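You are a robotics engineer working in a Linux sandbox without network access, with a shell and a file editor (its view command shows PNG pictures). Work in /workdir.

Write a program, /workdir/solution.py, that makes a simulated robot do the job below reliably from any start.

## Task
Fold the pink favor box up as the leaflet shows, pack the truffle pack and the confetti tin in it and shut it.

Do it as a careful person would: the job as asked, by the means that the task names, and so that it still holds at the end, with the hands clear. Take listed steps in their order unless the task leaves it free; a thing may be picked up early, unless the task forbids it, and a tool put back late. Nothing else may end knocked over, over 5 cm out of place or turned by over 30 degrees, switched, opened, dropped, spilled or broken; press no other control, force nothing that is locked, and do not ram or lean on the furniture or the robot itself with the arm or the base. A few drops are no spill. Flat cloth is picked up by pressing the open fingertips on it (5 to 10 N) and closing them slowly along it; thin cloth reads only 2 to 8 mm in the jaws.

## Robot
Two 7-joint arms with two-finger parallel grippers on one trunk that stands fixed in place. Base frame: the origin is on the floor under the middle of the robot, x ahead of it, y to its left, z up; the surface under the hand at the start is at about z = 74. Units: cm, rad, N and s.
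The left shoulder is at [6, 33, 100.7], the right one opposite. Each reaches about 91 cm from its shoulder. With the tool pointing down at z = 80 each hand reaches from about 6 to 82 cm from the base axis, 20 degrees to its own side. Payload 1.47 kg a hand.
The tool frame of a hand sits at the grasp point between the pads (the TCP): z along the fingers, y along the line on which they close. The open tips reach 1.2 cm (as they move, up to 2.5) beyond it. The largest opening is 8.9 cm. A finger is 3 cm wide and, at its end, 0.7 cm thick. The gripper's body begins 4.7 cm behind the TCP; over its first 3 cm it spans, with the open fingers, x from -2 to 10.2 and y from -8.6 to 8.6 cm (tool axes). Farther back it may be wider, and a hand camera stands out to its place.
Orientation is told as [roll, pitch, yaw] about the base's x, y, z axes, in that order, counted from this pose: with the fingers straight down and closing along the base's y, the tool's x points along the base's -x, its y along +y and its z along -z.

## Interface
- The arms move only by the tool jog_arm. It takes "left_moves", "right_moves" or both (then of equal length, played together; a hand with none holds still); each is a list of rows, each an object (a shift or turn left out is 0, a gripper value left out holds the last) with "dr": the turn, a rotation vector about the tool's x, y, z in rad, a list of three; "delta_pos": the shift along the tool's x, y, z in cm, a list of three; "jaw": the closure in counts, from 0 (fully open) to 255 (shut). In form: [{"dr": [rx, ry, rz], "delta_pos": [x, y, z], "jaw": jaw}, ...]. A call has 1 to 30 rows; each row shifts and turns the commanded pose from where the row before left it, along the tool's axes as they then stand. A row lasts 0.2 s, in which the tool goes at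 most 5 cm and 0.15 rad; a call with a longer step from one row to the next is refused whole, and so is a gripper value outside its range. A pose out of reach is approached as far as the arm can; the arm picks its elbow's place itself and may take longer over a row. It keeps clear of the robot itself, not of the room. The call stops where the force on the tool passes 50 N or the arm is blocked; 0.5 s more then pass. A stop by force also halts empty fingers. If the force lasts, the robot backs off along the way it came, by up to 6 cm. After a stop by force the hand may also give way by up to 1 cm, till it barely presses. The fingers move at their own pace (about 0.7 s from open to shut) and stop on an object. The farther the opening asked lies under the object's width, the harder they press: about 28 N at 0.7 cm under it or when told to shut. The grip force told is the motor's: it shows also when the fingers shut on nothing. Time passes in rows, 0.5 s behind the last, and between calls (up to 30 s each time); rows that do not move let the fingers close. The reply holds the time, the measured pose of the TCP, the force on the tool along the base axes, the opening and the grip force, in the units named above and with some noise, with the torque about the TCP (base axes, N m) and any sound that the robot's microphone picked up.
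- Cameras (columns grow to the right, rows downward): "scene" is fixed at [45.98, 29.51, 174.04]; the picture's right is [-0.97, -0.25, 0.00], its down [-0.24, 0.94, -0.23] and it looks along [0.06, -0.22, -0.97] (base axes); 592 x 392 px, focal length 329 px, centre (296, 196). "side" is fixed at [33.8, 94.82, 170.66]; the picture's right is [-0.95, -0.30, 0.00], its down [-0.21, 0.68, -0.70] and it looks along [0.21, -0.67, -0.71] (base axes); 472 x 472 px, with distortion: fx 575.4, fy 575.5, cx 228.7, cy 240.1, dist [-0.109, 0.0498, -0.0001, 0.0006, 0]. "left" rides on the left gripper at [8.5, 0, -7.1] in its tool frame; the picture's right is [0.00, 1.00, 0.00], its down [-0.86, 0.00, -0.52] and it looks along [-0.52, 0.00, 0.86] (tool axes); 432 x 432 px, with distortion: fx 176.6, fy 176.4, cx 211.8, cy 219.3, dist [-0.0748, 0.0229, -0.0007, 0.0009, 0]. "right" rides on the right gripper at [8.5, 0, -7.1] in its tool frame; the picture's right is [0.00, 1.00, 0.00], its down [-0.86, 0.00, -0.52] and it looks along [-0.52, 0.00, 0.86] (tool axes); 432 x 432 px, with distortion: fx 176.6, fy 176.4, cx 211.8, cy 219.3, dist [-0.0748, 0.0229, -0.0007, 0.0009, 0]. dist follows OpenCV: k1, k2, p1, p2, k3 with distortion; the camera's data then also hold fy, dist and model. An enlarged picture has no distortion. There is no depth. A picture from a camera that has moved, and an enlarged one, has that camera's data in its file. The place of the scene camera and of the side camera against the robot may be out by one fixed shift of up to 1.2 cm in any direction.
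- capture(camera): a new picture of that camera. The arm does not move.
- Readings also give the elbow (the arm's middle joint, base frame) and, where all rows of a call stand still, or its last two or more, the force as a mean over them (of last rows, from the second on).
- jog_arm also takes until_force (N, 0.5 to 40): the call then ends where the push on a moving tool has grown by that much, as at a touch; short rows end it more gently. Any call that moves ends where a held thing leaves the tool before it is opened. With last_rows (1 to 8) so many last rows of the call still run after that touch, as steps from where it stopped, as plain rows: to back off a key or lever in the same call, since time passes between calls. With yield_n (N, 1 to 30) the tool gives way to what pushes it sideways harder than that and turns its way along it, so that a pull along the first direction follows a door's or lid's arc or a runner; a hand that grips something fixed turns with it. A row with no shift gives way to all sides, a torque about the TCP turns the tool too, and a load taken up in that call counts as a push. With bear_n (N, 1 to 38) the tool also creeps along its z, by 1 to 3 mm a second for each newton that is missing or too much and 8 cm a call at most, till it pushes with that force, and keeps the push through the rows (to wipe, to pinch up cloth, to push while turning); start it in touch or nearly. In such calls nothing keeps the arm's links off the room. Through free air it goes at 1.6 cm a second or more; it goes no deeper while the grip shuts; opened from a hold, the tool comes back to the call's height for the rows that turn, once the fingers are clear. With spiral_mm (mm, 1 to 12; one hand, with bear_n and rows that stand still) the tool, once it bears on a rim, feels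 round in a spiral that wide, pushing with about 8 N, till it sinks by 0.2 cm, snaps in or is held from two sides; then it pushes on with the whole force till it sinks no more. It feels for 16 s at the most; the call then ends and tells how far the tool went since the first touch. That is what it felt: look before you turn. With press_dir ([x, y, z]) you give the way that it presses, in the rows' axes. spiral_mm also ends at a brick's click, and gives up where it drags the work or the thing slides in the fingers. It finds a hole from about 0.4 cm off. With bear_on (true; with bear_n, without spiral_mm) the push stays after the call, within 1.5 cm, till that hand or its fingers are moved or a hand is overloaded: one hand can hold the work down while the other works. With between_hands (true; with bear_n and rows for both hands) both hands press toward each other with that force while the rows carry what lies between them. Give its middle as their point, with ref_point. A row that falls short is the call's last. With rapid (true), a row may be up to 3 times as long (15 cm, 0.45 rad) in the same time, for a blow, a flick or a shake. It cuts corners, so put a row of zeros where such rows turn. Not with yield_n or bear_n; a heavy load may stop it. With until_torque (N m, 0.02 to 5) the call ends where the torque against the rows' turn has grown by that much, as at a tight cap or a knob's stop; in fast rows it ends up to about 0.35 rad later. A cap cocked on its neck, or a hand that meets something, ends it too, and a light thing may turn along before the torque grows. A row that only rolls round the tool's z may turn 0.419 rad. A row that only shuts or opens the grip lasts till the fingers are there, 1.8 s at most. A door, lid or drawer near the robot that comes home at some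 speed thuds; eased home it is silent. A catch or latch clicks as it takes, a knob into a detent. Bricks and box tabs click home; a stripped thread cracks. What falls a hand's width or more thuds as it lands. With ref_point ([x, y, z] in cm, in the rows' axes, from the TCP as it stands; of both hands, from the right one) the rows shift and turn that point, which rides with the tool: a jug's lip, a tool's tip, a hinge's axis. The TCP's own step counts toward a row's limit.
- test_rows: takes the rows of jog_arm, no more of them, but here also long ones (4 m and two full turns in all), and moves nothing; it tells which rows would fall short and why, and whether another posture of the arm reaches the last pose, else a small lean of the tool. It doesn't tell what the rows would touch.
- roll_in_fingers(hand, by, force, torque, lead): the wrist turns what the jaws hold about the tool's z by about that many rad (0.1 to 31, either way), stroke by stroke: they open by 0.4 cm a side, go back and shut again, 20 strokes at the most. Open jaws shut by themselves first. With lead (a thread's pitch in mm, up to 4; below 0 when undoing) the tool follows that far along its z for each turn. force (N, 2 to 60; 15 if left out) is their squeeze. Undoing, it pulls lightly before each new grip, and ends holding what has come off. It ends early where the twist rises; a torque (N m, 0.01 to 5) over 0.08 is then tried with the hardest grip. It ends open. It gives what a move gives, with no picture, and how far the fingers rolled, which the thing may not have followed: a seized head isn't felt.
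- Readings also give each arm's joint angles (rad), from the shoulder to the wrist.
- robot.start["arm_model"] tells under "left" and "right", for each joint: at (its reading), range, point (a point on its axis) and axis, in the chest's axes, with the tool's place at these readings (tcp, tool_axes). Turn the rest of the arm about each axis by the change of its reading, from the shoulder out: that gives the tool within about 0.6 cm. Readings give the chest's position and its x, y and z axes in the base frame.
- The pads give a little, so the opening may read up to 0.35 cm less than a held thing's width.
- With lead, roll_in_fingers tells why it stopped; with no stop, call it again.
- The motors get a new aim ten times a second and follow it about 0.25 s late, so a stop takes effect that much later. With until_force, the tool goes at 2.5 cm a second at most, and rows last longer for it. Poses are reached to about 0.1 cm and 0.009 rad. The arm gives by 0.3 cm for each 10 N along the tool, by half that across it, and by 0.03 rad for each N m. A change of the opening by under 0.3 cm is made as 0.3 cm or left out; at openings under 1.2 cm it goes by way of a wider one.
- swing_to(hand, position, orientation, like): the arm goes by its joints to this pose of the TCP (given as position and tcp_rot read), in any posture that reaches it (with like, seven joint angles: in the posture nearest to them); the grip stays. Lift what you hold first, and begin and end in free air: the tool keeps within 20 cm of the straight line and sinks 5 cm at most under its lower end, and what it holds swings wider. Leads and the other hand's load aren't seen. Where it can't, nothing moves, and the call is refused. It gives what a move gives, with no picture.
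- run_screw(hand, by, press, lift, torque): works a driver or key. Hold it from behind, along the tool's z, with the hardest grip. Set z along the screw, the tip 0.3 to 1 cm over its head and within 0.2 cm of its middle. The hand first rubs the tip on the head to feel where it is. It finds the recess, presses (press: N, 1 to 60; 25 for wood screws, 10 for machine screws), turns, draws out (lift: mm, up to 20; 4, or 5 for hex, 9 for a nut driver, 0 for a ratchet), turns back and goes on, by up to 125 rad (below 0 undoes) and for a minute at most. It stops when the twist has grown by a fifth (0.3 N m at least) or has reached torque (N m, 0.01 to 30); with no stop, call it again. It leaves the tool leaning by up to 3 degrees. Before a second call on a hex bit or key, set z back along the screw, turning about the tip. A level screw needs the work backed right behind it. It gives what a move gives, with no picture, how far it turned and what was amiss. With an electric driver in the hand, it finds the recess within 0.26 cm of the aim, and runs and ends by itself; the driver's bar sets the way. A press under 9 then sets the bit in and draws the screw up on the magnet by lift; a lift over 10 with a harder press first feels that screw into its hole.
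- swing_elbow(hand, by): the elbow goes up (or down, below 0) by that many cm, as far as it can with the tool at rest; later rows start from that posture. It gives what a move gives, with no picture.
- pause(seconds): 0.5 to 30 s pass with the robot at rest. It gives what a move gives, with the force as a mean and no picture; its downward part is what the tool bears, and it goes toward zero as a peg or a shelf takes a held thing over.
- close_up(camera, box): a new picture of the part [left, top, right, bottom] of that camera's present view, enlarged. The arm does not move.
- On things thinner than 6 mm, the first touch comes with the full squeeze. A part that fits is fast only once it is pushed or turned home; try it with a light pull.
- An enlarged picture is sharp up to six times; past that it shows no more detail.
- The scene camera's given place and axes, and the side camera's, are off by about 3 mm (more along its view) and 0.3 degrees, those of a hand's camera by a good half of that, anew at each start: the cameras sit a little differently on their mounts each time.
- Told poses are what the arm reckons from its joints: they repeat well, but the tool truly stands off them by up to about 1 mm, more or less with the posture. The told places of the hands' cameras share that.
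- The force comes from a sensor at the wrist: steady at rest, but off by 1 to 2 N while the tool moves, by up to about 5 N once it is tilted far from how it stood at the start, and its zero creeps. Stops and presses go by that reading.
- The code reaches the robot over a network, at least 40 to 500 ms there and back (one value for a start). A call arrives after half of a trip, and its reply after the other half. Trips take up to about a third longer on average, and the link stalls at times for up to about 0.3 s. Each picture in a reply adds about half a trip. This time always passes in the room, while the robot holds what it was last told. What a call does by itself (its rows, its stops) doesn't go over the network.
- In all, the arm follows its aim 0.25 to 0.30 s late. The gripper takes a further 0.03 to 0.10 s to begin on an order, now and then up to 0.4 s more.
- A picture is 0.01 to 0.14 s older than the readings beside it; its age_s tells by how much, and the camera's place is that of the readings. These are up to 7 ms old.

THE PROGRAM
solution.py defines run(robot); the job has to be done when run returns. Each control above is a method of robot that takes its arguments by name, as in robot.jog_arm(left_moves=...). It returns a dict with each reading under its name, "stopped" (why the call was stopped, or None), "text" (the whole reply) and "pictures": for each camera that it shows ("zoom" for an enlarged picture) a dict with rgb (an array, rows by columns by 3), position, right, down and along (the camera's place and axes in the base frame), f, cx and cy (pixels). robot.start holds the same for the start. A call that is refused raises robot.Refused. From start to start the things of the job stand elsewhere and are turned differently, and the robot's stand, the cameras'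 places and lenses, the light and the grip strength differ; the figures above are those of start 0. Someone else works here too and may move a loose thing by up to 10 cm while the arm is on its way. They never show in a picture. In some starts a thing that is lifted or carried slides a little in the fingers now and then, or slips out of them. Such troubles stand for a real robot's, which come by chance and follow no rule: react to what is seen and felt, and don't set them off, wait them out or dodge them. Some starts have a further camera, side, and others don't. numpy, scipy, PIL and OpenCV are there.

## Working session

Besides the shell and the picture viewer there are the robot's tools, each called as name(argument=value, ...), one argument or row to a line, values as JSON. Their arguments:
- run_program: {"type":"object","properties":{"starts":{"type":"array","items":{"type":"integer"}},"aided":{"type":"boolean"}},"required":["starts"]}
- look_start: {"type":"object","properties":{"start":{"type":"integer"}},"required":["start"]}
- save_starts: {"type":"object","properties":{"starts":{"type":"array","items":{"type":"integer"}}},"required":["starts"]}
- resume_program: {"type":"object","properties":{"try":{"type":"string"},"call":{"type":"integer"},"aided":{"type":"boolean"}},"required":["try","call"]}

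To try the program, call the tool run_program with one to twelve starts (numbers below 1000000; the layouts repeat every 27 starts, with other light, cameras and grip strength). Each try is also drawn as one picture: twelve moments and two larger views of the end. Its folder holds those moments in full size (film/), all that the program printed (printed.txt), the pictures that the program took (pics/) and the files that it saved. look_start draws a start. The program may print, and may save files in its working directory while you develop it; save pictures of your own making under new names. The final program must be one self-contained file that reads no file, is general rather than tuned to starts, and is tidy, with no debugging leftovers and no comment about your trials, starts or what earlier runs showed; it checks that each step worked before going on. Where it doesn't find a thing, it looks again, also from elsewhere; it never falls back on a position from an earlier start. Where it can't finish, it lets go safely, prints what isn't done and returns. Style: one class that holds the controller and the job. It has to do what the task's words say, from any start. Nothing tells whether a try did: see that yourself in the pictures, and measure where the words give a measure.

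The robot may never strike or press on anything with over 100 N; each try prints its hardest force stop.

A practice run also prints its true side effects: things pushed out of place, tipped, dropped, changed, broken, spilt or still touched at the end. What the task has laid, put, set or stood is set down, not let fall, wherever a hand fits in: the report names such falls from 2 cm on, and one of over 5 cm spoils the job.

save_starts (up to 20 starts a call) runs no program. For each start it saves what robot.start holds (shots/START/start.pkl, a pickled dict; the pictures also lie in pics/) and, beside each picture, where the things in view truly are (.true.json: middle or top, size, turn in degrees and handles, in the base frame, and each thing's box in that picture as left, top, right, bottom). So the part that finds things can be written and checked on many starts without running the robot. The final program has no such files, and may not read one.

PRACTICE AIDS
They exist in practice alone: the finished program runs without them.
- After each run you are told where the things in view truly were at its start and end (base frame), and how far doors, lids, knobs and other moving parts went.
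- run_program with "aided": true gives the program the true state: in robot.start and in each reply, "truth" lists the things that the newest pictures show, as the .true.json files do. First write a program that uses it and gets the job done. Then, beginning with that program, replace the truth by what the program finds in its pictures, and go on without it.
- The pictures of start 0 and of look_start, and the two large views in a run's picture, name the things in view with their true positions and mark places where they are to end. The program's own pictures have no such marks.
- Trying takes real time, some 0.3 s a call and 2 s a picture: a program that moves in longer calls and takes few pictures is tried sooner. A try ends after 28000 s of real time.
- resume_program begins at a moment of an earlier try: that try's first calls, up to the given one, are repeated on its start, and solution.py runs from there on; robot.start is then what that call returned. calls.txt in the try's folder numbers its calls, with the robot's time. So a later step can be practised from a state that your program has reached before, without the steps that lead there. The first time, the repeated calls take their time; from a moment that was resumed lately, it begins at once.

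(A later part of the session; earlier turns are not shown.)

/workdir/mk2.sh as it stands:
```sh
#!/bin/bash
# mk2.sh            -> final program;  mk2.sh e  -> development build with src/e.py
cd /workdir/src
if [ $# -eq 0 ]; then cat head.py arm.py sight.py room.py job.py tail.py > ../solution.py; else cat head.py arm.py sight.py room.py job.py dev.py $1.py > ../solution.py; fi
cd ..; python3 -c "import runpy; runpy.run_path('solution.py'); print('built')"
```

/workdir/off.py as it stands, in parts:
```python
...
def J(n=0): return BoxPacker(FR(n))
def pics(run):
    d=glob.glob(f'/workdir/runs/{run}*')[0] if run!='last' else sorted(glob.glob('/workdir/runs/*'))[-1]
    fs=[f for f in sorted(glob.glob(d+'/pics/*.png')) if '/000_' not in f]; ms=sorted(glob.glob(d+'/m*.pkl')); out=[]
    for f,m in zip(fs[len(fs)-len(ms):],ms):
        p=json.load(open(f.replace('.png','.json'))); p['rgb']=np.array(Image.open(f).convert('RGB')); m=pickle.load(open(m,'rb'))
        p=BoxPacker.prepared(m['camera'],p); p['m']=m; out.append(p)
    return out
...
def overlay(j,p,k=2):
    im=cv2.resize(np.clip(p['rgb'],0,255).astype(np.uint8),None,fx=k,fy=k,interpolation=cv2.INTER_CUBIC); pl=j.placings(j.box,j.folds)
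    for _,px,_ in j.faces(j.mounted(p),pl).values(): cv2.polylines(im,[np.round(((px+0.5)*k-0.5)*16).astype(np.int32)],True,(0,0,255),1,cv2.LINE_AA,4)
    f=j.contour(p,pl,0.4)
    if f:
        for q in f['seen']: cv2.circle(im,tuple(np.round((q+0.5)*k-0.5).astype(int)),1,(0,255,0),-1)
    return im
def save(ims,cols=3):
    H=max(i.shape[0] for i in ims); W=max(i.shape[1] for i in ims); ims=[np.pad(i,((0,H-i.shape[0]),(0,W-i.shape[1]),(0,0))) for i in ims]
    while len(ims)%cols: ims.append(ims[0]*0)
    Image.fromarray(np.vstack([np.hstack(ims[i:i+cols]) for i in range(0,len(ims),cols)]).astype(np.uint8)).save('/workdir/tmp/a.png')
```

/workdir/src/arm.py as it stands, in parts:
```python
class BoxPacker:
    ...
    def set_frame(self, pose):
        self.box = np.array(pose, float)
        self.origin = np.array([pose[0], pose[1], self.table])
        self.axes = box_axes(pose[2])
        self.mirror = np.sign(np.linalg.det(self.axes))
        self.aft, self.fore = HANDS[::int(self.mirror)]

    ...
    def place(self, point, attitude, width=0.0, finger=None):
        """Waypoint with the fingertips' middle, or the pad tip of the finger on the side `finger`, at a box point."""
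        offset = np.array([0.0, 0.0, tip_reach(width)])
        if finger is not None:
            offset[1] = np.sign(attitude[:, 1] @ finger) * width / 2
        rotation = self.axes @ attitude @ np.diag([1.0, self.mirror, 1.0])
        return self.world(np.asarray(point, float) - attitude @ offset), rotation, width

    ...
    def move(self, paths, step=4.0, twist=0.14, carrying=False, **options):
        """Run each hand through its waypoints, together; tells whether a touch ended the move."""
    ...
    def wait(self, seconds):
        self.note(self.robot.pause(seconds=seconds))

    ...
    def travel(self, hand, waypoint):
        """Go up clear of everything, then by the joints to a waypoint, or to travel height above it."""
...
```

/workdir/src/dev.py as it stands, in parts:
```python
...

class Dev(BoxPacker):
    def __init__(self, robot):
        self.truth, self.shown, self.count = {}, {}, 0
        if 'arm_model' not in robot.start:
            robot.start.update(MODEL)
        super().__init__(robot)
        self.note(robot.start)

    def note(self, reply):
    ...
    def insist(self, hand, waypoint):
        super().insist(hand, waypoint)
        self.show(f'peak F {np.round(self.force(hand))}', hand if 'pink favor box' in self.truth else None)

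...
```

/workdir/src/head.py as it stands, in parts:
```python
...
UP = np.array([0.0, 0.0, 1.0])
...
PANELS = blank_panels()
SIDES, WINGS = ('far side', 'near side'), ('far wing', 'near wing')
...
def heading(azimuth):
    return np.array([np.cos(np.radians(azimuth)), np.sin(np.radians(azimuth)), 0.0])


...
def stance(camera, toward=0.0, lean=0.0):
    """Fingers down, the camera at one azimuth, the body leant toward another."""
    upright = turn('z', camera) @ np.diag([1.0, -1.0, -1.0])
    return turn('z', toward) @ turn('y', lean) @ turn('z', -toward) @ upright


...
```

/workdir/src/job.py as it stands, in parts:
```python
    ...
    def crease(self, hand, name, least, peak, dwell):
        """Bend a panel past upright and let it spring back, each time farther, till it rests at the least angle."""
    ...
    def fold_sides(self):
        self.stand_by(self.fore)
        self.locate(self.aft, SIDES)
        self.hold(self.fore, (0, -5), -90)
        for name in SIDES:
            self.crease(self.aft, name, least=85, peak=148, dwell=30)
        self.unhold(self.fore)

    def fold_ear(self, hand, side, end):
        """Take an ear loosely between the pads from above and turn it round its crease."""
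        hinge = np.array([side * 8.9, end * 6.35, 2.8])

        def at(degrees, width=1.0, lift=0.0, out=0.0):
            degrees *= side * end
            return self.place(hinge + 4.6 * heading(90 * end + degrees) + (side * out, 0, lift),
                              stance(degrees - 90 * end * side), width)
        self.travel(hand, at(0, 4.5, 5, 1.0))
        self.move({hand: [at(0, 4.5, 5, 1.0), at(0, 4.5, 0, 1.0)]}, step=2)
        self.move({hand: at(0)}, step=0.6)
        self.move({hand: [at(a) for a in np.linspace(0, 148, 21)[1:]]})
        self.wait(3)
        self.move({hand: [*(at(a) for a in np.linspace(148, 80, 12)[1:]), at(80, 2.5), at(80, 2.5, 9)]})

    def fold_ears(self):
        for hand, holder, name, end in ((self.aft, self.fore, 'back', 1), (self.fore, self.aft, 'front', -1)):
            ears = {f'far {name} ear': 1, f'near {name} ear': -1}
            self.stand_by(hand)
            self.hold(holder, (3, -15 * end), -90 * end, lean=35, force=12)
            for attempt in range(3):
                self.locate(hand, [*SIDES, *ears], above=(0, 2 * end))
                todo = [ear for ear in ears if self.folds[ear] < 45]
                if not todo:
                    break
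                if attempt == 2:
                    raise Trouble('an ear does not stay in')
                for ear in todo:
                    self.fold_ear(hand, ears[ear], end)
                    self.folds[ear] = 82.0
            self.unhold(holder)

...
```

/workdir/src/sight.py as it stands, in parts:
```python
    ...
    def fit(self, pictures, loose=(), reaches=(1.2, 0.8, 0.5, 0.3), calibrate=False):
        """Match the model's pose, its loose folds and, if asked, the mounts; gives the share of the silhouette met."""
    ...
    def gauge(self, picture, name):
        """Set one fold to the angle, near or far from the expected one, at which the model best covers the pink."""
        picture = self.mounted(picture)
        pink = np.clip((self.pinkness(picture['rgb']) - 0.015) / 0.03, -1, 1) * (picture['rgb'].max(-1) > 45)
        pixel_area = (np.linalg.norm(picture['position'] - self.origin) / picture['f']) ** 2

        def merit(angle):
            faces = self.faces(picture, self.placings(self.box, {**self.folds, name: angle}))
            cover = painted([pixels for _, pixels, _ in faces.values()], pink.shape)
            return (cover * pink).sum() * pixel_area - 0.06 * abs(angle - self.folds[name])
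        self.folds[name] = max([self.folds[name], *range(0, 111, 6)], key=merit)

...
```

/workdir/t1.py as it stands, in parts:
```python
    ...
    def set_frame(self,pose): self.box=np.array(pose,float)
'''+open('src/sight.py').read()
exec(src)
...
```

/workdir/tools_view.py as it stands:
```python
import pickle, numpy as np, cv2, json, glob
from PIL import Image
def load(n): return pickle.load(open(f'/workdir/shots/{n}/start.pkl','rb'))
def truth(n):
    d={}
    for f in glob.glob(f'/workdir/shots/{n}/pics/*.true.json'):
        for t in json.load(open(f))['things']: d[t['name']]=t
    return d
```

```bash
cd /workdir; head -30 runs/052_start20/printed.txt; ls runs/052_start20; ls runs/052_start20/film
```

```text
0s == laying the blank out
17s see#1 1.00 :  err [ 0.09 -0.24 -0.04] tilt 0
44s see#4 1.00 :  err [ 0.03 -0.28 -0.21] tilt 0
74s see#5 0.70 :  err [0.09 0.15 0.25] tilt 0
   take con at [70.12 27.42] true [70.2, 27.6, 74.9] cam 0 (0.0, 15)
144s calibrated 0.98 pose [55.    0.29  0.21] edge 38.5 end 39.5:  err [ 0.   -0.11  0.21] tilt 0
144s == the sides
152s see#14 1.00 FS=-1 NS=-0:  err [ 0.   -0.1   0.21] tilt 0
225s peak F [5. 3. 9.]: rbe=-14 rfe=-14 rs=142 err [ 0.2  -0.2  -1.79] tilt 0
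265s see#16 0.88 FS=83 FFE=-0 FBE=-0: rbe=-1 rfe=-1 rs=85 err [ 0.   -0.15  0.04] tilt 0
278s peak F [ 7. 10. 17.]: rbe=-47 rfe=-47 rs=152 err [ 0.   -0.05  0.04] tilt 0
318s see#18 0.84 FS=96 FFE=15 FBE=14: rbe=-41 rfe=-41 rs=95 err [ 0.07 -0.09  0.14] tilt 0
364s peak F [-1.  1.  9.]: lbe=-24 lfe=-24 ls=145 err [-0.13 -0.09  1.14] tilt 0
404s see#20 0.83 NS=84 NFE=-10 NBE=-2: lbe=-11 lfe=-11 ls=86 err [ 0.03 -0.07  0.58] tilt 0
419s peak F [-2.  1.  5.]: lbe=-60 lfe=-60 ls=155 err [ 0.03 -0.07  0.58] tilt 0
459s see#22 0.80 NS=89 NFE=27 NBE=23: lbe=-31 lfe=-31 ls=91 err [-0.01 -0.07  0.45] tilt 0
466s == the ears
485s see#23 0.89 FS=96 NS=89 FBE=13 NBE=25:  err [ 0.05 -0.12  0.44] tilt 0
539s see#24 0.89 FS=84 NS=82 FBE=77 NBE=76: lbe=83 ls=85 rbe=85 rs=86 err [ 0.05 -0.16  0.52] tilt 0
566s see#25 0.83 FS=85 NS=83 FFE=45 NFE=32:  err [ 0.02 -0.26  0.36] tilt 0
      STOP stopped in row 11 (right hand): the held thing left the tool; the commanded pose is now the measured one
620s see#26 0.88 FS=81 NS=87 FFE=88 NFE=36: bw=-1 lfe=25 ls=90 rfe=77 rs=82 err [ 0.01 -0.29  0.07] tilt 0
654s see#27 0.86 FS=80 NS=89 FFE=83 NFE=82: lfe=71 ls=92 err [ 0.01 -0.2   0.05] tilt 0
660s == the front wall
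681s see#28 0.84 FS=80 NS=89 F=-0: bw=0 err [-0.01 -0.29  0.07] tilt 0
798s == its tabs
806s see#29 0.99 : fw=90 iw=102 lfe=90 ls=90 rfe=90 rs=91 wt=77 err [ 0.07 -0.24  0.45] tilt 0
      SOUND heard: click, click
826s == the back wall, wings and flap
832s see#30 0.97 B=0: iw=99 wt=80 err [-0.16 -0.23  0.08] tilt 0
calls.txt
film
film.png
m001.pkl
m002.pkl
m003.pkl
m004.pkl
m005.pkl
m006.pkl
m007.pkl
m008.pkl
m009.pkl
m010.pkl
m011.pkl
m012.pkl
m013.pkl
m014.pkl
m015.pkl
m016.pkl
m017.pkl
m018.pkl
m019.pkl
m020.pkl
m021.pkl
m022.pkl
m023.pkl
m024.pkl
m025.pkl
m026.pkl
m027.pkl
m028.pkl
m029.pkl
m030.pkl
m031.pkl
m032.pkl
m033.pkl
m034.pkl
m035.pkl
m036.pkl
m037.pkl
m038.pkl
m039.pkl
m040.pkl
m041.pkl
m042.pkl
m043.pkl
m044.pkl
m045.pkl
m046.pkl
m047.pkl
m048.pkl
m049.pkl
m050.pkl
m051.pkl
m052.pkl
m053.pkl
m054.pkl
m055.pkl
m056.pkl
pics
printed.txt
s_ears.pkl
s_flap.pkl
s_out.pkl
s_pack.pkl
s_shutting.pkl
s_sides.pkl
s_tabs.pkl
s_tin.pkl
s_wall.pkl
solution.py
00_0s.png
01_32s.png
02_82s.png
03_121s.png
04_172s.png
05_326s.png
06_474s.png
07_726s.png
08_851s.png
09_997s.png
10_1233s.png
11_1389s.png
```

View /workdir/runs/052_start20/film.png

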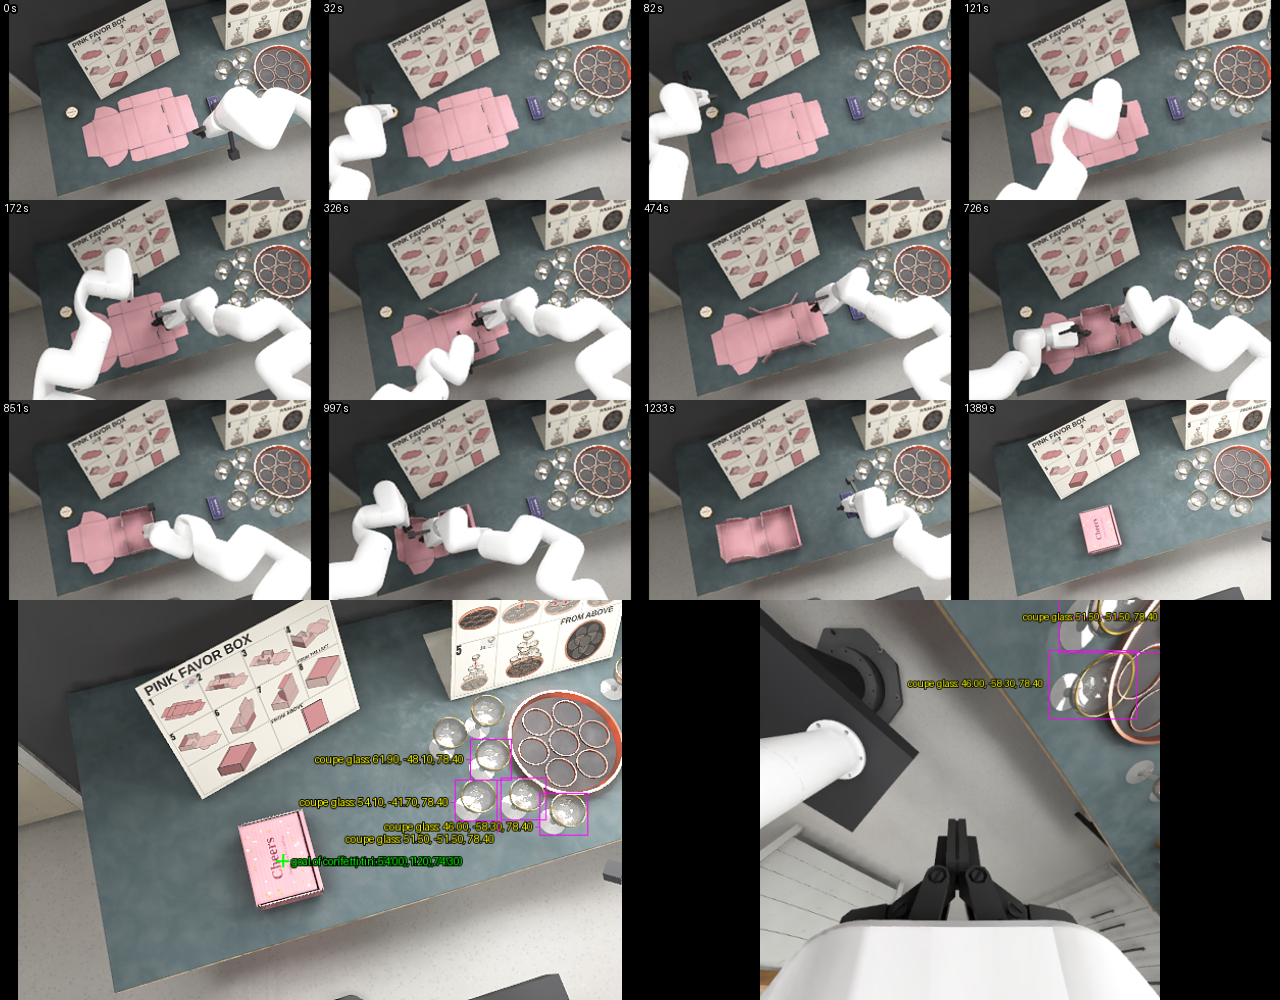

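```bash
cd /workdir
python3 - <<'E'
s=open('src/job.py').read()
s=s.replace("self.crease(self.aft, name, least=85, peak=148, dwell=30)","self.crease(self.aft, name, least=82, peak=149, dwell=30)")
old=s[s.index("    def fold_ear(self"):s.index("    def fold_ears")]
new='''    def fold_ear(self, hand, side, end, rest):
        """Take an ear loosely between the pads from above and turn it round its crease."""
        hinge = np.array([side * 8.9, end * 6.35, 2.8])

        def at(degrees, width=1.0, lift=0.0):
            degrees *= side * end
            return self.place(hinge + 4.6 * heading(90 * end + degrees) + lift * UP,
                              stance(degrees - 90 * end * side), width)
        rest = np.clip(rest, -35, 15)
        self.travel(hand, at(rest, 5.5, 5))
        self.move({hand: [at(rest, 5.5, 5), at(rest, 5.5)]}, step=2)
        self.move({hand: at(rest)}, step=0.6)
        self.move({hand: [at(a) for a in np.linspace(rest, 148, 23)[1:]]})
        self.wait(3)
        self.move({hand: [*(at(a) for a in np.linspace(148, 80, 12)[1:]), at(80, 2.5), at(80, 2.5, 9)]})

'''
s=s.replace(old,new)
s=s.replace("self.fold_ear(hand, ears[ear], end)","self.fold_ear(hand, ears[ear], end, self.folds[ear])")
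open('src/job.py','w').write(s)
s=open('src/sight.py').read()
s=s.replace("self.folds[name] = max([self.folds[name], *range(0, 111, 6)], key=merit)","self.folds[name] = max([self.folds[name], *range(-48 * ('ear' in name.split()), 111, 6)], key=merit)")
open('src/sight.py','w').write(s)
s=open('src/dev.py').read()
s=s.replace("class Dev(BoxPacker):","""import builtins
LOG = open('log.txt', 'a')


def print(*a):
    text = ' '.join(map(str, a))
    LOG.write(text + '\\n'); LOG.flush()
    if text.startswith(('Trouble', 'Not done', 'The box')):
        builtins.print(text[:110])


class Dev(BoxPacker):""",1)
open('src/dev.py','w').write(s)
E
cat > t10.py <<'E'
from off import *
P=pics('052_start20')
for i in (15,17,19,21,22,23,24,25,26):
    p=P[i]; j=J(); m=p['m']; j.mounts=m['mounts']; j.set_frame(m['box']); j.folds=dict(m['folds'])
    ears=[n for n in PANELS if 'ear' in n.split()]
    j.fit([p],reaches=(2,1.2,.8))
    for n in (*SIDES,*ears): j.gauge(p,n)
    met=j.fit([p],(*SIDES,*ears))
    T=m['truth']; tn=lambda n:'pink favor box '+n.replace('far','right').replace('near','left')
    print(i,f'{met:.2f}',[(int(j.folds[n]),int(T.get(tn(n),{}).get('now',999))) for n in (*SIDES,*ears)])
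E
python3 t10.py
```

```text
15 0.59 [(92, 141), (40, 0), (60, -13), (-1, -13), (-7, 0), (-6, 0)]
17 0.52 [(95, 152), (77, 0), (72, -46), (0, -46), (0, 0), (0, 0)]
19 0.62 [(63, 95), (92, 145), (-28, -41), (52, -41), (-50, -24), (-3, -24)]
21 0.71 [(96, 95), (93, 154), (-41, -41), (-44, -41), (-60, -59), (0, -59)]
22 0.86 [(95, 95), (88, 91), (15, -41), (15, -41), (-31, -31), (-31, -31)]
23 0.92 [(96, 95), (88, 91), (12, -41), (12, -41), (25, -31), (-31, -31)]
24 0.97 [(84, 86), (82, 85), (-42, -41), (77, 84), (-31, -31), (76, 83)]
25 0.89 [(84, 86), (83, 85), (-42, -41), (77, 84), (-31, -31), (75, 83)]
26 0.88 [(80, 81), (87, 89), (87, 77), (76, 84), (35, 24), (75, 82)]
```

```bash
cd /workdir; python3 - <<'E'
s=open('src/job.py').read()
s=s.replace("self.fold_ear(hand, ears[ear], end, self.folds[ear])","self.fold_ear(hand, ears[ear], end, self.folds[ear] if attempt else min(self.folds[ear], -10))")
open('src/job.py','w').write(s)
E
./mk2.sh e; cat > lg.sh <<'E'
#!/bin/bash
# lg.sh <run prefix> [grep pattern]
for d in /workdir/runs/$1*; do echo "--- $(basename $d)"; if [ -n "$2" ]; then grep -E "$2" $d/log.txt | cut -c1-170; else cut -c1-170 $d/log.txt; fi; done
E
chmod +x lg.sh
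```

```text
built
```

run_program(
  starts=[4,0,6,9,21,12],
  aided=true,
)

```text
start 4: the program ran to its end; ended at 1333 s after 791 calls; force stops 1, the hardest at 52 N; side effects: none; picture: runs/053_start4/film.png
truly, at the start (base frame, cm): pink favor box middle [61.8, -3.2, 74.1], turned 34.0 degrees; truffle pack middle [60.6, -29.9, 74.9], turned 143.0 degrees; pink favor box inside top [61.7, -3.1, 74.3], turned 34.0 degrees; confetti tin middle [76.3, 23.5, 74.9], turned -12.0 degrees; pink favor box left front ear middle [57.6, -17.4, 74.1], turned to -0.0 degrees (shut 90.0, open 0.0); pink favor box left side middle [52.3, -9.7, 74.1], turned to 0.0 degrees (shut 90.0, open 0.0); coupe glass middle [64.1, -41.6, 78.4], turned -90.0 degrees; pink favor box left back ear middle [47.1, -2.1, 74.1], turned to 0.0 degrees (shut 90.0, open 0.0); pink favor box front wall middle [67.2, -11.1, 74.1], turned to -0.0 degrees (shut 90.0, open 0.0); pink favor box wall top middle [69.0, -13.7, 74.1], turned to -0.0 degrees (shut 90.0, open 0.0); pink favor box inner wall middle [70.8, -16.3, 74.1], turned to -0.0 degrees (shut 90.0, open 0.0); coupe glass middle [61.5, -51.5, 78.4], turned -90.0 degrees; pink favor box back wall middle [56.4, 4.6, 74.1], turned to -0.0 degrees (shut 90.0, open 0.0); coupe glass middle [71.9, -48.1, 78.4], turned -90.0 degrees; pink favor box left lid wing middle [42.7, 6.5, 74.1], turned to 0.0 degrees (shut 90.0, open 0.0); coupe glass middle [56.0, -58.3, 78.4], turned -90.0 degrees
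truly, at the end (base frame, cm): pink favor box middle [57.4, -0.6, 74.1], turned 2.0 degrees; truffle pack middle [60.6, -29.9, 74.9], turned 143.0 degrees; pink favor box inside top [57.4, -0.4, 74.3], turned 2.0 degrees; confetti tin middle [76.3, 23.5, 74.9], turned -12.0 degrees; pink favor box lid flap middle [56.7, 25.5, 78.6], turned to 38.5 degrees (shut 90.0, open 0.0); pink favor box lid middle [56.9, 17.8, 75.9], turned to -0.0 degrees (shut 90.0, open 0.0); pink favor box right lid wing middle [65.0, 18.0, 78.0], turned to 92.0 degrees (shut 90.0, open 0.0); pink favor box left lid wing middle [47.2, 17.6, 77.4], turned to 43.7 degrees (shut 90.0, open 0.0); pink favor box left back ear middle [51.5, 5.9, 77.1], turned to 82.5 degrees (shut 90.0, open 0.0); pink favor box right back ear middle [63.0, 6.3, 77.1], turned to 82.6 degrees (shut 90.0, open 0.0); pink favor box back wall middle [57.2, 8.9, 74.6], turned to 8.6 degrees (shut 90.0, open 0.0); pink favor box left side middle [48.7, -0.8, 77.0], turned to 88.8 degrees (shut 90.0, open 0.0); pink favor box right side middle [66.2, -0.3, 77.0], turned to 88.8 degrees (shut 90.0, open 0.0); pink favor box wall top middle [57.6, -6.9, 79.9], turned to 80.8 degrees (shut 90.0, open 0.0); pink favor box inner wall middle [57.6, -6.6, 77.1], turned to 98.4 degrees (shut 90.0, open 0.0); pink favor box front wall middle [57.6, -7.3, 77.0], turned to 89.6 degrees (shut 90.0, open 0.0)
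truly, parts that move: pink favor box left front ear turns from 90 (shut) to 0 (open) degrees: -0 at the start, -28.2 to 143.3 on the way, 89.6 at the end; pink favor box left side turns from 90 (shut) to 0 (open) degrees: 0 at the start, -0.3 to 147 on the way, 88.8 at the end; pink favor box left back ear turns from 90 (shut) to 0 (open) degrees: 0 at the start, -28.1 to 145.3 on the way, 82.5 at the end; pink favor box front wall turns from 90 (shut) to 0 (open) degrees: -0 at the start, -0 to 91.1 on the way, 89.6 at the end; pink favor box wall top turns from 90 (shut) to 0 (open) degrees: -0 at the start, -0.1 to 96.9 on the way, 80.8 at the end; pink favor box inner wall turns from 90 (shut) to 0 (open) degrees: -0 at the start, -0.6 to 108.8 on the way, 98.4 at the end; pink favor box back wall turns from 90 (shut) to 0 (open) degrees: -0 at the start, -0.1 to 85.3 on the way, 8.6 at the end; pink favor box left lid wing turns from 90 (shut) to 0 (open) degrees: 0 at the start, -1.1 to 75.9 on the way, 43.7 at the end
Trouble: the arm was stopped in row 5 (left hand): the force on the tool passed its limit at 52 N (the reading
Trouble: an edge would not lift
Trouble: an edge would not lift
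Trouble: an edge would not lift
Not done: the back wall, wings and flap; packing the truffle pack; packing the confetti tin; shutting

start 0: the program ran to its end; ended at 1056 s after 546 calls; force stops 0; side effects: none; picture: runs/053_start0/film.png
truly, at the start (base frame, cm): pink favor box middle [58.6, 1.9, 74.1], turned -19.0 degrees; truffle pack middle [52.3, -26.4, 74.9], turned -20.0 degrees; pink favor box inside top [58.6, 2.0, 74.3], turned -19.0 degrees; confetti tin middle [61.2, 38.0, 74.9], turned -32.0 degrees; pink favor box inner wall middle [53.4, -13.1, 74.1], turned to -0.0 degrees (shut 90.0, open 0.0); pink favor box left front ear middle [44.7, -3.1, 74.1], turned to -0.0 degrees (shut 90.0, open 0.0); pink favor box wall top middle [54.4, -10.1, 74.1], turned to -0.0 degrees (shut 90.0, open 0.0); pink favor box front wall middle [55.4, -7.1, 74.1], turned to -0.0 degrees (shut 90.0, open 0.0); pink favor box left back ear middle [50.7, 14.4, 74.1], turned to 0.0 degrees (shut 90.0, open 0.0); pink favor box left side middle [47.7, 5.7, 74.1], turned to -0.0 degrees (shut 90.0, open 0.0); pink favor box left lid wing middle [55.0, 23.0, 74.1], turned to 0.0 degrees (shut 90.0, open 0.0); pink favor box right front ear middle [66.4, -10.6, 74.1], turned to -0.0 degrees (shut 90.0, open 0.0); coupe glass middle [59.0, -36.7, 78.4], turned -90.0 degrees; pink favor box back wall middle [61.7, 10.9, 74.1], turned to -0.0 degrees (shut 90.0, open 0.0); pink favor box lid middle [64.6, 19.4, 74.1], turned to -0.0 degrees (shut 90.0, open 0.0); pink favor box right side middle [69.4, -1.9, 74.1], turned to -0.0 degrees (shut 90.0, open 0.0)
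truly, at the end (base frame, cm): pink favor box middle [53.2, 0.2, 74.1], turned -1.0 degrees; truffle pack middle [53.2, 3.5, 75.2], turned -1.0 degrees; pink favor box inside top [53.2, 0.4, 74.3], turned -1.0 degrees; confetti tin middle [53.2, -2.0, 75.2], turned -124.0 degrees; coupe glass middle [51.0, -53.3, 78.4], turned -90.0 degrees; coupe glass middle [56.5, -46.5, 78.4], turned -90.0 degrees; coupe glass middle [59.0, -36.7, 78.4], turned -90.0 degrees
truly, parts that move: pink favor box inner wall turns from 90 (shut) to 0 (open) degrees: -0 at the start, -0 to 108.6 on the way, 98.6 at the end; pink favor box left front ear turns from 90 (shut) to 0 (open) degrees: -0 at the start, -27.9 to 144.2 on the way, 89.6 at the end; pink favor box wall top turns from 90 (shut) to 0 (open) degrees: -0 at the start, -0.1 to 96.9 on the way, 80.6 at the end; pink favor box front wall turns from 90 (shut) to 0 (open) degrees: -0 at the start, -0 to 91 on the way, 89.6 at the end; pink favor box left back ear turns from 90 (shut) to 0 (open) degrees: 0 at the start, -27.9 to 144.7 on the way, 89.7 at the end; pink favor box left side turns from 90 (shut) to 0 (open) degrees: -0 at the start, -0.1 to 146.8 on the way, 89.3 at the end; pink favor box left lid wing turns from 90 (shut) to 0 (open) degrees: 0 at the start, 0 to 158.1 on the way, 93.3 at the end; pink favor box right front ear turns from 90 (shut) to 0 (open) degrees: -0 at the start, -27.9 to 142.4 on the way, 89.6 at the end
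The box is folded, packed and shut.

start 6: the program ran to its end; ended at 1055 s after 528 calls; force stops 0; side effects: none; picture: runs/053_start6/film.png
truly, at the start (base frame, cm): pink favor box middle [57.6, -2.4, 74.1], turned 172.0 degrees; truffle pack middle [76.7, -31.5, 74.9], turned -16.0 degrees; pink favor box inside top [57.6, -2.6, 74.3], turned 172.0 degrees; confetti tin middle [57.3, 31.6, 74.9], turned 30.0 degrees; pink favor box right front ear middle [47.5, 8.3, 74.1], turned to -0.0 degrees (shut 90.0, open 0.0); pink favor box inner wall middle [59.8, 13.3, 74.1], turned to -0.0 degrees (shut 90.0, open 0.0); coupe glass middle [51.0, -63.3, 78.4], turned -90.0 degrees; pink favor box wall top middle [59.4, 10.1, 74.1], turned to -0.0 degrees (shut 90.0, open 0.0); pink favor box front wall middle [58.9, 7.0, 74.1], turned to -0.0 degrees (shut 90.0, open 0.0); pink favor box right side middle [46.2, -0.8, 74.1], turned to -0.0 degrees (shut 90.0, open 0.0); coupe glass middle [56.5, -56.5, 78.4], turned -90.0 degrees; pink favor box left front ear middle [70.3, 5.1, 74.1], turned to -0.0 degrees (shut 90.0, open 0.0); coupe glass middle [59.1, -46.6, 78.4], turned -90.0 degrees; pink favor box right back ear middle [44.9, -10.0, 74.1], turned to 0.0 degrees (shut 90.0, open 0.0); pink favor box left side middle [69.0, -4.1, 74.1], turned to -0.0 degrees (shut 90.0, open 0.0); pink favor box back wall middle [56.2, -11.9, 74.1], turned to -0.0 degrees (shut 90.0, open 0.0)
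truly, at the end (base frame, cm): pink favor box middle [53.4, 2.0, 74.1], turned 178.0 degrees; truffle pack middle [53.3, -1.2, 75.2], turned -3.0 degrees; pink favor box inside top [53.4, 1.9, 74.3], turned 178.0 degrees; confetti tin middle [53.7, 4.4, 75.2], turned -63.0 degrees; coupe glass middle [51.0, -63.3, 78.4], turned -90.0 degrees; coupe glass middle [56.5, -56.5, 78.4], turned -90.0 degrees; coupe glass middle [59.1, -46.6, 78.4], turned -90.0 degrees
truly, parts that move: pink favor box right front ear turns from 90 (shut) to 0 (open) degrees: -0 at the start, -27.9 to 144.1 on the way, 89.6 at the end; pink favor box inner wall turns from 90 (shut) to 0 (open) degrees: -0 at the start, -0.5 to 108.9 on the way, 98.3 at the end; pink favor box wall top turns from 90 (shut) to 0 (open) degrees: -0 at the start, -0.1 to 97.2 on the way, 80.8 at the end; pink favor box front wall turns from 90 (shut) to 0 (open) degrees: -0 at the start, -0 to 90.4 on the way, 89.6 at the end; pink favor box right side turns from 90 (shut) to 0 (open) degrees: -0 at the start, -0.1 to 146.8 on the way, 89.3 at the end; pink favor box left front ear turns from 90 (shut) to 0 (open) degrees: -0 at the start, -54 to 144.6 on the way, 89.6 at the end; pink favor box right back ear turns from 90 (shut) to 0 (open) degrees: 0 at the start, -27.9 to 145.5 on the way, 89.7 at the end; pink favor box left side turns from 90 (shut) to 0 (open) degrees: -0 at the start, -0 to 153.5 on the way, 89.3 at the end
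The box is folded, packed and shut.

start 9: the program ran to its end; ended at 1164 s after 590 calls; force stops 0; side effects: none; picture: runs/053_start9/film.png
truly, at the start (base frame, cm): pink favor box middle [52.3, -15.5, 74.1], turned 27.0 degrees; truffle pack middle [49.0, -42.7, 74.9], turned -175.0 degrees; pink favor box inside top [52.2, -15.4, 74.3], turned 27.0 degrees; confetti tin middle [56.6, 19.2, 74.9], turned -23.0 degrees; pink favor box left front ear middle [46.4, -29.0, 74.1], turned to -0.0 degrees (shut 90.0, open 0.0); pink favor box wall top middle [58.2, -26.8, 74.1], turned to -0.0 degrees (shut 90.0, open 0.0); pink favor box inner wall middle [59.6, -29.6, 74.1], turned to -0.0 degrees (shut 90.0, open 0.0); pink favor box front wall middle [56.7, -24.0, 74.1], turned to -0.0 degrees (shut 90.0, open 0.0); pink favor box left side middle [42.1, -20.8, 74.1], turned to -0.0 degrees (shut 90.0, open 0.0); coupe glass middle [54.1, -51.7, 78.4], turned -90.0 degrees; pink favor box lid flap middle [39.9, 8.5, 74.1], turned to -0.0 degrees (shut 90.0, open 0.0); pink favor box right lid wing middle [52.9, 5.9, 74.1], turned to 0.0 degrees (shut 90.0, open 0.0); pink favor box lid middle [43.8, 0.9, 74.1], turned to -0.0 degrees (shut 90.0, open 0.0); pink favor box left lid wing middle [34.5, -3.5, 74.1], turned to 0.0 degrees (shut 90.0, open 0.0); pink favor box left back ear middle [37.9, -12.6, 74.1], turned to 0.0 degrees (shut 90.0, open 0.0); pink favor box back wall middle [48.0, -7.1, 74.1], turned to -0.0 degrees (shut 90.0, open 0.0)
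truly, at the end (base frame, cm): pink favor box middle [55.3, -2.9, 74.1], turned 2.0 degrees; truffle pack middle [55.0, 0.4, 75.2], turned -178.0 degrees; pink favor box inside top [55.3, -2.7, 74.3], turned 2.0 degrees; confetti tin middle [55.5, -5.1, 75.2], turned -112.0 degrees; coupe glass middle [46.0, -68.3, 78.4], turned -90.0 degrees; coupe glass middle [51.5, -61.5, 78.4], turned -90.0 degrees; coupe glass middle [54.1, -51.7, 78.4], turned -90.0 degrees
truly, parts that move: pink favor box left front ear turns from 90 (shut) to 0 (open) degrees: -0 at the start, -27.9 to 144.5 on the way, 89.6 at the end; pink favor box wall top turns from 90 (shut) to 0 (open) degrees: -0 at the start, -0.1 to 96.7 on the way, 81.1 at the end; pink favor box inner wall turns from 90 (shut) to 0 (open) degrees: -0 at the start, -0.7 to 108.9 on the way, 98.1 at the end; pink favor box front wall turns from 90 (shut) to 0 (open) degrees: -0 at the start, -0 to 90.9 on the way, 89.6 at the end; pink favor box left side turns from 90 (shut) to 0 (open) degrees: -0 at the start, -0 to 146.8 on the way, 89.1 at the end; pink favor box lid flap turns from 90 (shut) to 0 (open) degrees: -0 at the start, -0 to 120.2 on the way, 88.8 at the end; pink favor box right lid wing turns from 90 (shut) to 0 (open) degrees: 0 at the start, 0 to 155.3 on the way, 92 at the end; pink favor box lid turns from 90 (shut) to 0 (open) degrees: -0 at the start, -3 to 90.9 on the way, 90.9 at the end
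The box is folded, packed and shut.

start 21: the program ran to its end; ended at 1119 s after 591 calls; force stops 0; side effects: none; picture: runs/053_start21/film.png
truly, at the start (base frame, cm): pink favor box middle [59.7, -9.5, 74.1], turned 4.0 degrees; truffle pack middle [51.0, -34.3, 74.9], turned -26.0 degrees; pink favor box inside top [59.6, -9.4, 74.3], turned 4.0 degrees; confetti tin middle [56.1, 27.1, 74.9], turned 65.0 degrees; pink favor box left lid wing middle [48.0, 8.5, 74.1], turned to 0.0 degrees (shut 90.0, open 0.0); pink favor box lid flap middle [57.6, 17.4, 74.1], turned to -0.0 degrees (shut 90.0, open 0.0); pink favor box lid middle [58.3, 8.9, 74.1], turned to -0.0 degrees (shut 90.0, open 0.0); pink favor box left front ear middle [48.9, -19.6, 74.1], turned to -0.0 degrees (shut 90.0, open 0.0); pink favor box left back ear middle [47.5, -1.2, 74.1], turned to 0.0 degrees (shut 90.0, open 0.0); pink favor box left side middle [48.2, -10.4, 74.1], turned to -0.0 degrees (shut 90.0, open 0.0); pink favor box back wall middle [58.9, 0.0, 74.1], turned to -0.0 degrees (shut 90.0, open 0.0); pink favor box front wall middle [60.4, -19.0, 74.1], turned to -0.0 degrees (shut 90.0, open 0.0); pink favor box wall top middle [60.6, -22.2, 74.1], turned to -0.0 degrees (shut 90.0, open 0.0); pink favor box inner wall middle [60.8, -25.3, 74.1], turned to -0.0 degrees (shut 90.0, open 0.0); pink favor box right lid wing middle [68.5, 10.0, 74.1], turned to 0.0 degrees (shut 90.0, open 0.0); coupe glass middle [54.1, -46.7, 78.4], turned -90.0 degrees
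truly, at the end (base frame, cm): pink favor box middle [55.5, -0.7, 74.1], turned 2.0 degrees; truffle pack middle [55.3, 2.5, 75.2], turned 2.0 degrees; pink favor box inside top [55.5, -0.5, 74.3], turned 2.0 degrees; confetti tin middle [55.6, -3.0, 75.2], turned -24.0 degrees; coupe glass middle [46.0, -63.3, 78.4], turned -90.0 degrees; coupe glass middle [51.5, -56.5, 78.4], turned -90.0 degrees; coupe glass middle [54.1, -46.7, 78.4], turned -90.0 degrees; coupe glass middle [61.9, -53.1, 78.4], turned -90.0 degrees
truly, parts that move: pink favor box left lid wing turns from 90 (shut) to 0 (open) degrees: 0 at the start, 0 to 166.5 on the way, 98.9 at the end; pink favor box lid flap turns from 90 (shut) to 0 (open) degrees: -0 at the start, -0 to 118.2 on the way, 88.7 at the end; pink favor box lid turns from 90 (shut) to 0 (open) degrees: -0 at the start, -3 to 91 on the way, 91 at the end; pink favor box left front ear turns from 90 (shut) to 0 (open) degrees: -0 at the start, -27.9 to 144.2 on the way, 89.6 at the end; pink favor box left back ear turns from 90 (shut) to 0 (open) degrees: 0 at the start, -27.9 to 146.2 on the way, 89.7 at the end; pink favor box left side turns from 90 (shut) to 0 (open) degrees: -0 at the start, -0 to 146.7 on the way, 89.1 at the end; pink favor box back wall turns from 90 (shut) to 0 (open) degrees: -0 at the start, -0.1 to 90.4 on the way, 87.7 at the end; pink favor box front wall turns from 90 (shut) to 0 (open) degrees: -0 at the start, -0 to 90.5 on the way, 89.6 at the end
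The box is folded, packed and shut.

start 12: the program ran to its end; ended at 1143 s after 577 calls; force stops 0; side effects: none; picture: runs/053_start12/film.png
truly, at the start (base frame, cm): pink favor box middle [46.9, -0.3, 74.1], turned 1.0 degrees; truffle pack middle [52.1, -27.0, 74.9], turned -3.0 degrees; pink favor box inside top [46.9, -0.2, 74.3], turned 1.0 degrees; confetti tin middle [44.4, 36.7, 74.9], turned 153.0 degrees; pink favor box lid flap middle [46.2, 26.7, 74.1], turned to -0.0 degrees (shut 90.0, open 0.0); pink favor box lid middle [46.4, 18.2, 74.1], turned to -0.0 degrees (shut 90.0, open 0.0); pink favor box right lid wing middle [56.7, 18.7, 74.1], turned to 0.0 degrees (shut 90.0, open 0.0); pink favor box left lid wing middle [36.1, 18.2, 74.1], turned to 0.0 degrees (shut 90.0, open 0.0); pink favor box wall top middle [47.2, -13.1, 74.1], turned to -0.0 degrees (shut 90.0, open 0.0); pink favor box inner wall middle [47.3, -16.2, 74.1], turned to -0.0 degrees (shut 90.0, open 0.0); pink favor box front wall middle [47.1, -9.9, 74.1], turned to -0.0 degrees (shut 90.0, open 0.0); pink favor box back wall middle [46.6, 9.2, 74.1], turned to -0.0 degrees (shut 90.0, open 0.0); pink favor box left front ear middle [35.6, -9.9, 74.1], turned to -0.0 degrees (shut 90.0, open 0.0); pink favor box right back ear middle [58.1, 9.2, 74.1], turned to 0.0 degrees (shut 90.0, open 0.0); pink favor box right front ear middle [58.6, -9.3, 74.1], turned to -0.0 degrees (shut 90.0, open 0.0); pink favor box left back ear middle [35.1, 8.6, 74.1], turned to 0.0 degrees (shut 90.0, open 0.0)
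truly, at the end (base frame, cm): pink favor box middle [50.2, 0.9, 74.1], turned 1.0 degrees; truffle pack middle [50.1, 4.0, 75.2], turned 1.0 degrees; pink favor box inside top [50.2, 1.0, 74.3], turned 1.0 degrees; confetti tin middle [50.3, -1.3, 75.2], turned 64.0 degrees; coupe glass middle [41.0, -53.3, 78.4], turned -90.0 degrees; coupe glass middle [46.5, -46.5, 78.4], turned -90.0 degrees; coupe glass middle [49.0, -36.7, 78.4], turned -90.0 degrees; coupe glass middle [56.9, -43.1, 78.4], turned -90.0 degrees; coupe glass middle [46.4, -80.3, 78.4], turned -90.0 degrees; drip tray middle [57.5, -63.5, 74.9], turned -90.0 degrees
truly, parts that move: pink favor box lid flap turns from 90 (shut) to 0 (open) degrees: -0 at the start, -0 to 120.7 on the way, 86.5 at the end; pink favor box lid turns from 90 (shut) to 0 (open) degrees: -0 at the start, -3 to 93.3 on the way, 93.3 at the end; pink favor box right lid wing turns from 90 (shut) to 0 (open) degrees: 0 at the start, 0 to 159.9 on the way, 94.1 at the end; pink favor box left lid wing turns from 90 (shut) to 0 (open) degrees: 0 at the start, 0 to 160.2 on the way, 95.4 at the end; pink favor box wall top turns from 90 (shut) to 0 (open) degrees: -0 at the start, -0.1 to 96.9 on the way, 81.1 at the end; pink favor box inner wall turns from 90 (shut) to 0 (open) degrees: -0 at the start, -0.7 to 108.1 on the way, 98.1 at the end; pink favor box front wall turns from 90 (shut) to 0 (open) degrees: -0 at the start, -0 to 90.4 on the way, 89.6 at the end; pink favor box back wall turns from 90 (shut) to 0 (open) degrees: -0 at the start, -0.3 to 90.5 on the way, 87.9 at the end
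The box is folded, packed and shut.
```

```bash
cd /workdir; ./lg.sh 053_start4 | sed -n '/back wall/,$p'; ./lg.sh 053 'STOP|Trouble|packed|REACH|SOUND|!|L=[89]|calibrated' | grep -v start4
```

```text
600s == the back wall, wings and flap
605s see#25 0.97 B=0: iw=99 wt=80 err [-0.06 -0.24 -0.39] tilt 0
668s see#26 0.58 F=3 FW=-2 NW=5: bw=8 ls=89 rs=89 err [ 0.27 -0.21  0.57] tilt 8
702s peak F [-1.  3.  0.]: lf=120 err [ 0.37 -0.11  0.57] tilt 8
711s see#28 0.60 F=63: lf=66 err [ 0.38 -0.15  0.48] tilt 8
752s peak F [-0. -1.  2.]: rlw=156 err [ 0.38 -0.15  0.48] tilt 8
770s see#30 0.59 FW=90: rlw=92 err [ 0.46 -0.16  0.7 ] tilt 8
      STOP stopped in row 5 (left hand): the force on the tool passed its limit at 52 N (the readings are from after the stop); the commanded pose is now the mea
Trouble: the arm was stopped in row 5 (left hand): the force on the tool passed its limit at 52 N (the readings are from after the stop); the commanded pose is now the me
813s == the back wall, wings and flap
822s see#31 0.88 B=11: bw=11 llw=44 err [ 0.07 -0.27  0.03] tilt 0
890s see#32 0.59 F=30 FW=94 NW=8: bw=7 lf=24 err [ 0.25 -0.02  0.82] tilt 7
Trouble: an edge would not lift
989s == the back wall, wings and flap
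996s see#33 0.89 B=9: bw=8 lf=38 err [ 0.02 -0.2   0.11] tilt 0
1062s see#34 0.61 F=27 FW=89 NW=29: lf=24 err [ 0.3   0.   -0.06] tilt 7
Trouble: an edge would not lift
1159s == the back wall, wings and flap
1166s see#35 0.89 B=9: lf=38 err [ 0.05 -0.29 -0.71] tilt 0
1234s see#36 0.63 F=27 FW=90 NW=34: bw=7 lf=24 err [ 0.28 -0.07  0.13] tilt 7
Trouble: an edge would not lift
Not done: the back wall, wings and flap; packing the truffle pack; packing the confetti tin; shutting
--- 053_start0
124s calibrated 0.94 pose [53.07  0.13 -1.81] edge 43.5 end 44.5:  err [-0.03 -0.07  0.19] tilt 0
      SOUND heard: click, click
   packed True [  0.03   3.46 -74.  ]
   packed True [  0.01  -1.81 -74.  ]
1052s see#47!! 0.61 L=90: bw=88 lbe=90 ld=92 lf=88 rbe=90 err [ 0.04 -0.15 -0.06] tilt 0
The box is folded, packed and shut.
--- 053_start12
125s calibrated 0.98 pose [50.43  0.79  0.21] edge 33.75 end 44.75:  err [ 0.13 -0.11  0.21] tilt 0
      SOUND heard: click, click
   packed True [ -0.11   3.27 -74.  ]
   packed False [  0.12  -1.47 -74.  ]
1138s see#48 0.70 L=90: bw=88 lbe=90 ld=93 lf=86 rbe=90 err [ 0.75 -0.21 -1.21] tilt 0
The box is folded, packed and shut.
--- 053_start21
147s calibrated 0.98 pose [55.51 -0.74  0.31] edge 38.5 end 34.5:  err [ 0.01 -0.14  0.31] tilt 0
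      SOUND heard: click, click
   packed True [ -0.1    3.49 -74.  ]
   packed True [ -0.03  -1.91 -74.  ]
1114s see#49 0.63 L=90: bw=88 lbe=90 llw=99 ld=91 lf=89 rbe=90 err [ 0.51 -0.18 -0.16] tilt 0
The box is folded, packed and shut.
129s calibrated 0.97 pose [57.28 -0.04  1.89] edge 48.25 end 39.5:  err [ 0.08 -0.14 -0.11] tilt 0
      SOUND heard: click, click
      STOP stopped in row 5 (left hand): the force on the tool passed its limit at 52 N (the readings are from after the stop); the commanded pose is now the mea
Trouble: the arm was stopped in row 5 (left hand): the force on the tool passed its limit at 52 N (the readings are from after the stop); the commanded pose is now the me
Trouble: an edge would not lift
Trouble: an edge would not lift
Trouble: an edge would not lift
--- 053_start6
95s calibrated 0.96 pose [ 53.51   2.1  179.4 ] edge 43.5 end 34.75:  err [0.01 0.   0.4 ] tilt 0
      SOUND heard: click, click
   packed True [  0.01   3.43 -74.  ]
   packed False [  0.06  -2.01 -74.  ]
1050s see#47!! 0.62 L=87: bw=88 lbe=90 ld=92 lf=88 rbe=90 err [0.28 0.02 2.31] tilt 0
The box is folded, packed and shut.
--- 053_start9
167s calibrated 0.98 pose [55.38 -2.53 -0.08] edge 38.75 end 29.5:  err [-0.02 -0.13 -0.08] tilt 0
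      SOUND heard: click, click
   packed False [ -0.42   3.35 -74.  ]
   packed True [  0.05  -1.78 -74.  ]
1159s see#50 0.64 L=88: bw=88 lbe=90 llw=94 ld=91 lf=89 rbe=90 err [ 0.26 -0.14  0.54] tilt 0
The box is folded, packed and shut.
```

View /workdir/runs/053_start4/film.png

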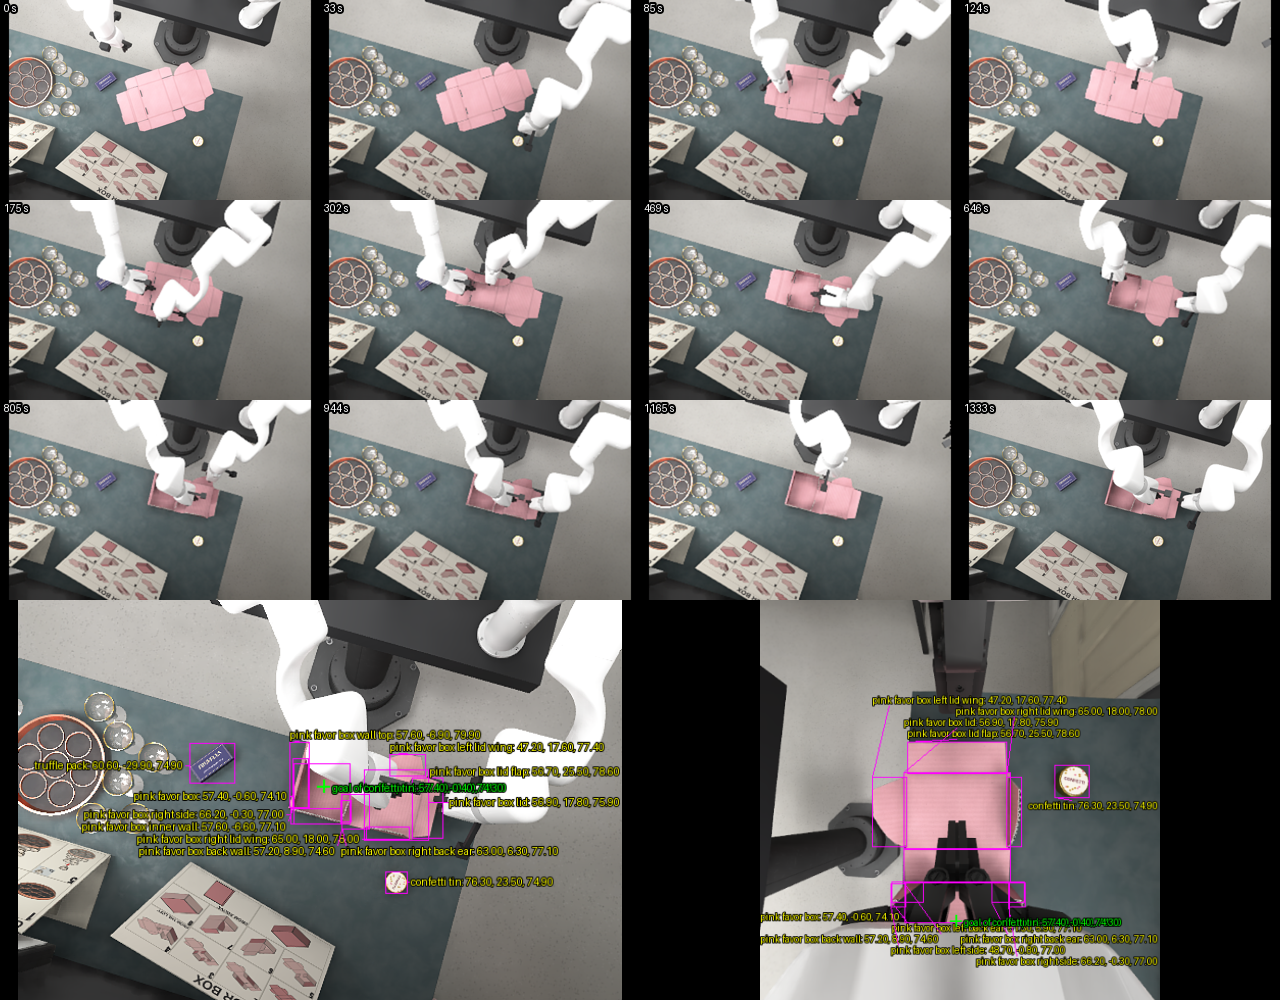

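```bash
cd /workdir; cat > t11.py <<'E'
from off import *
def st(p):
    j=J(); m=p['m']; j.mounts=m['mounts']; j.set_frame(m['box']); j.folds=dict(m['folds']); return j
ims=[]
for run,i in (('053_start0',-4),('053_start6',-4),('053_start12',-1),('053_start12',-3),('053_start6',-6),('053_start9',-7)):
    P=pics(run); p=P[i]; j=st(p); print(run,len(P),p['camera'],round(j.fit([p],reaches=(2,1.2,.8)),2),round(j.fit([p]),2)); ims.append(overlay(j,p)[100:620,150:720])
save(ims,3)
E
python3 t11.py
```

```text
053_start0 48 right 0.97 0.94
053_start6 48 left 0.98 0.99
053_start12 49 left 0.76 0.71
053_start12 49 left 0.94 0.96
053_start6 48 left 0.83 0.83
053_start9 51 left 0.43 0.47
```

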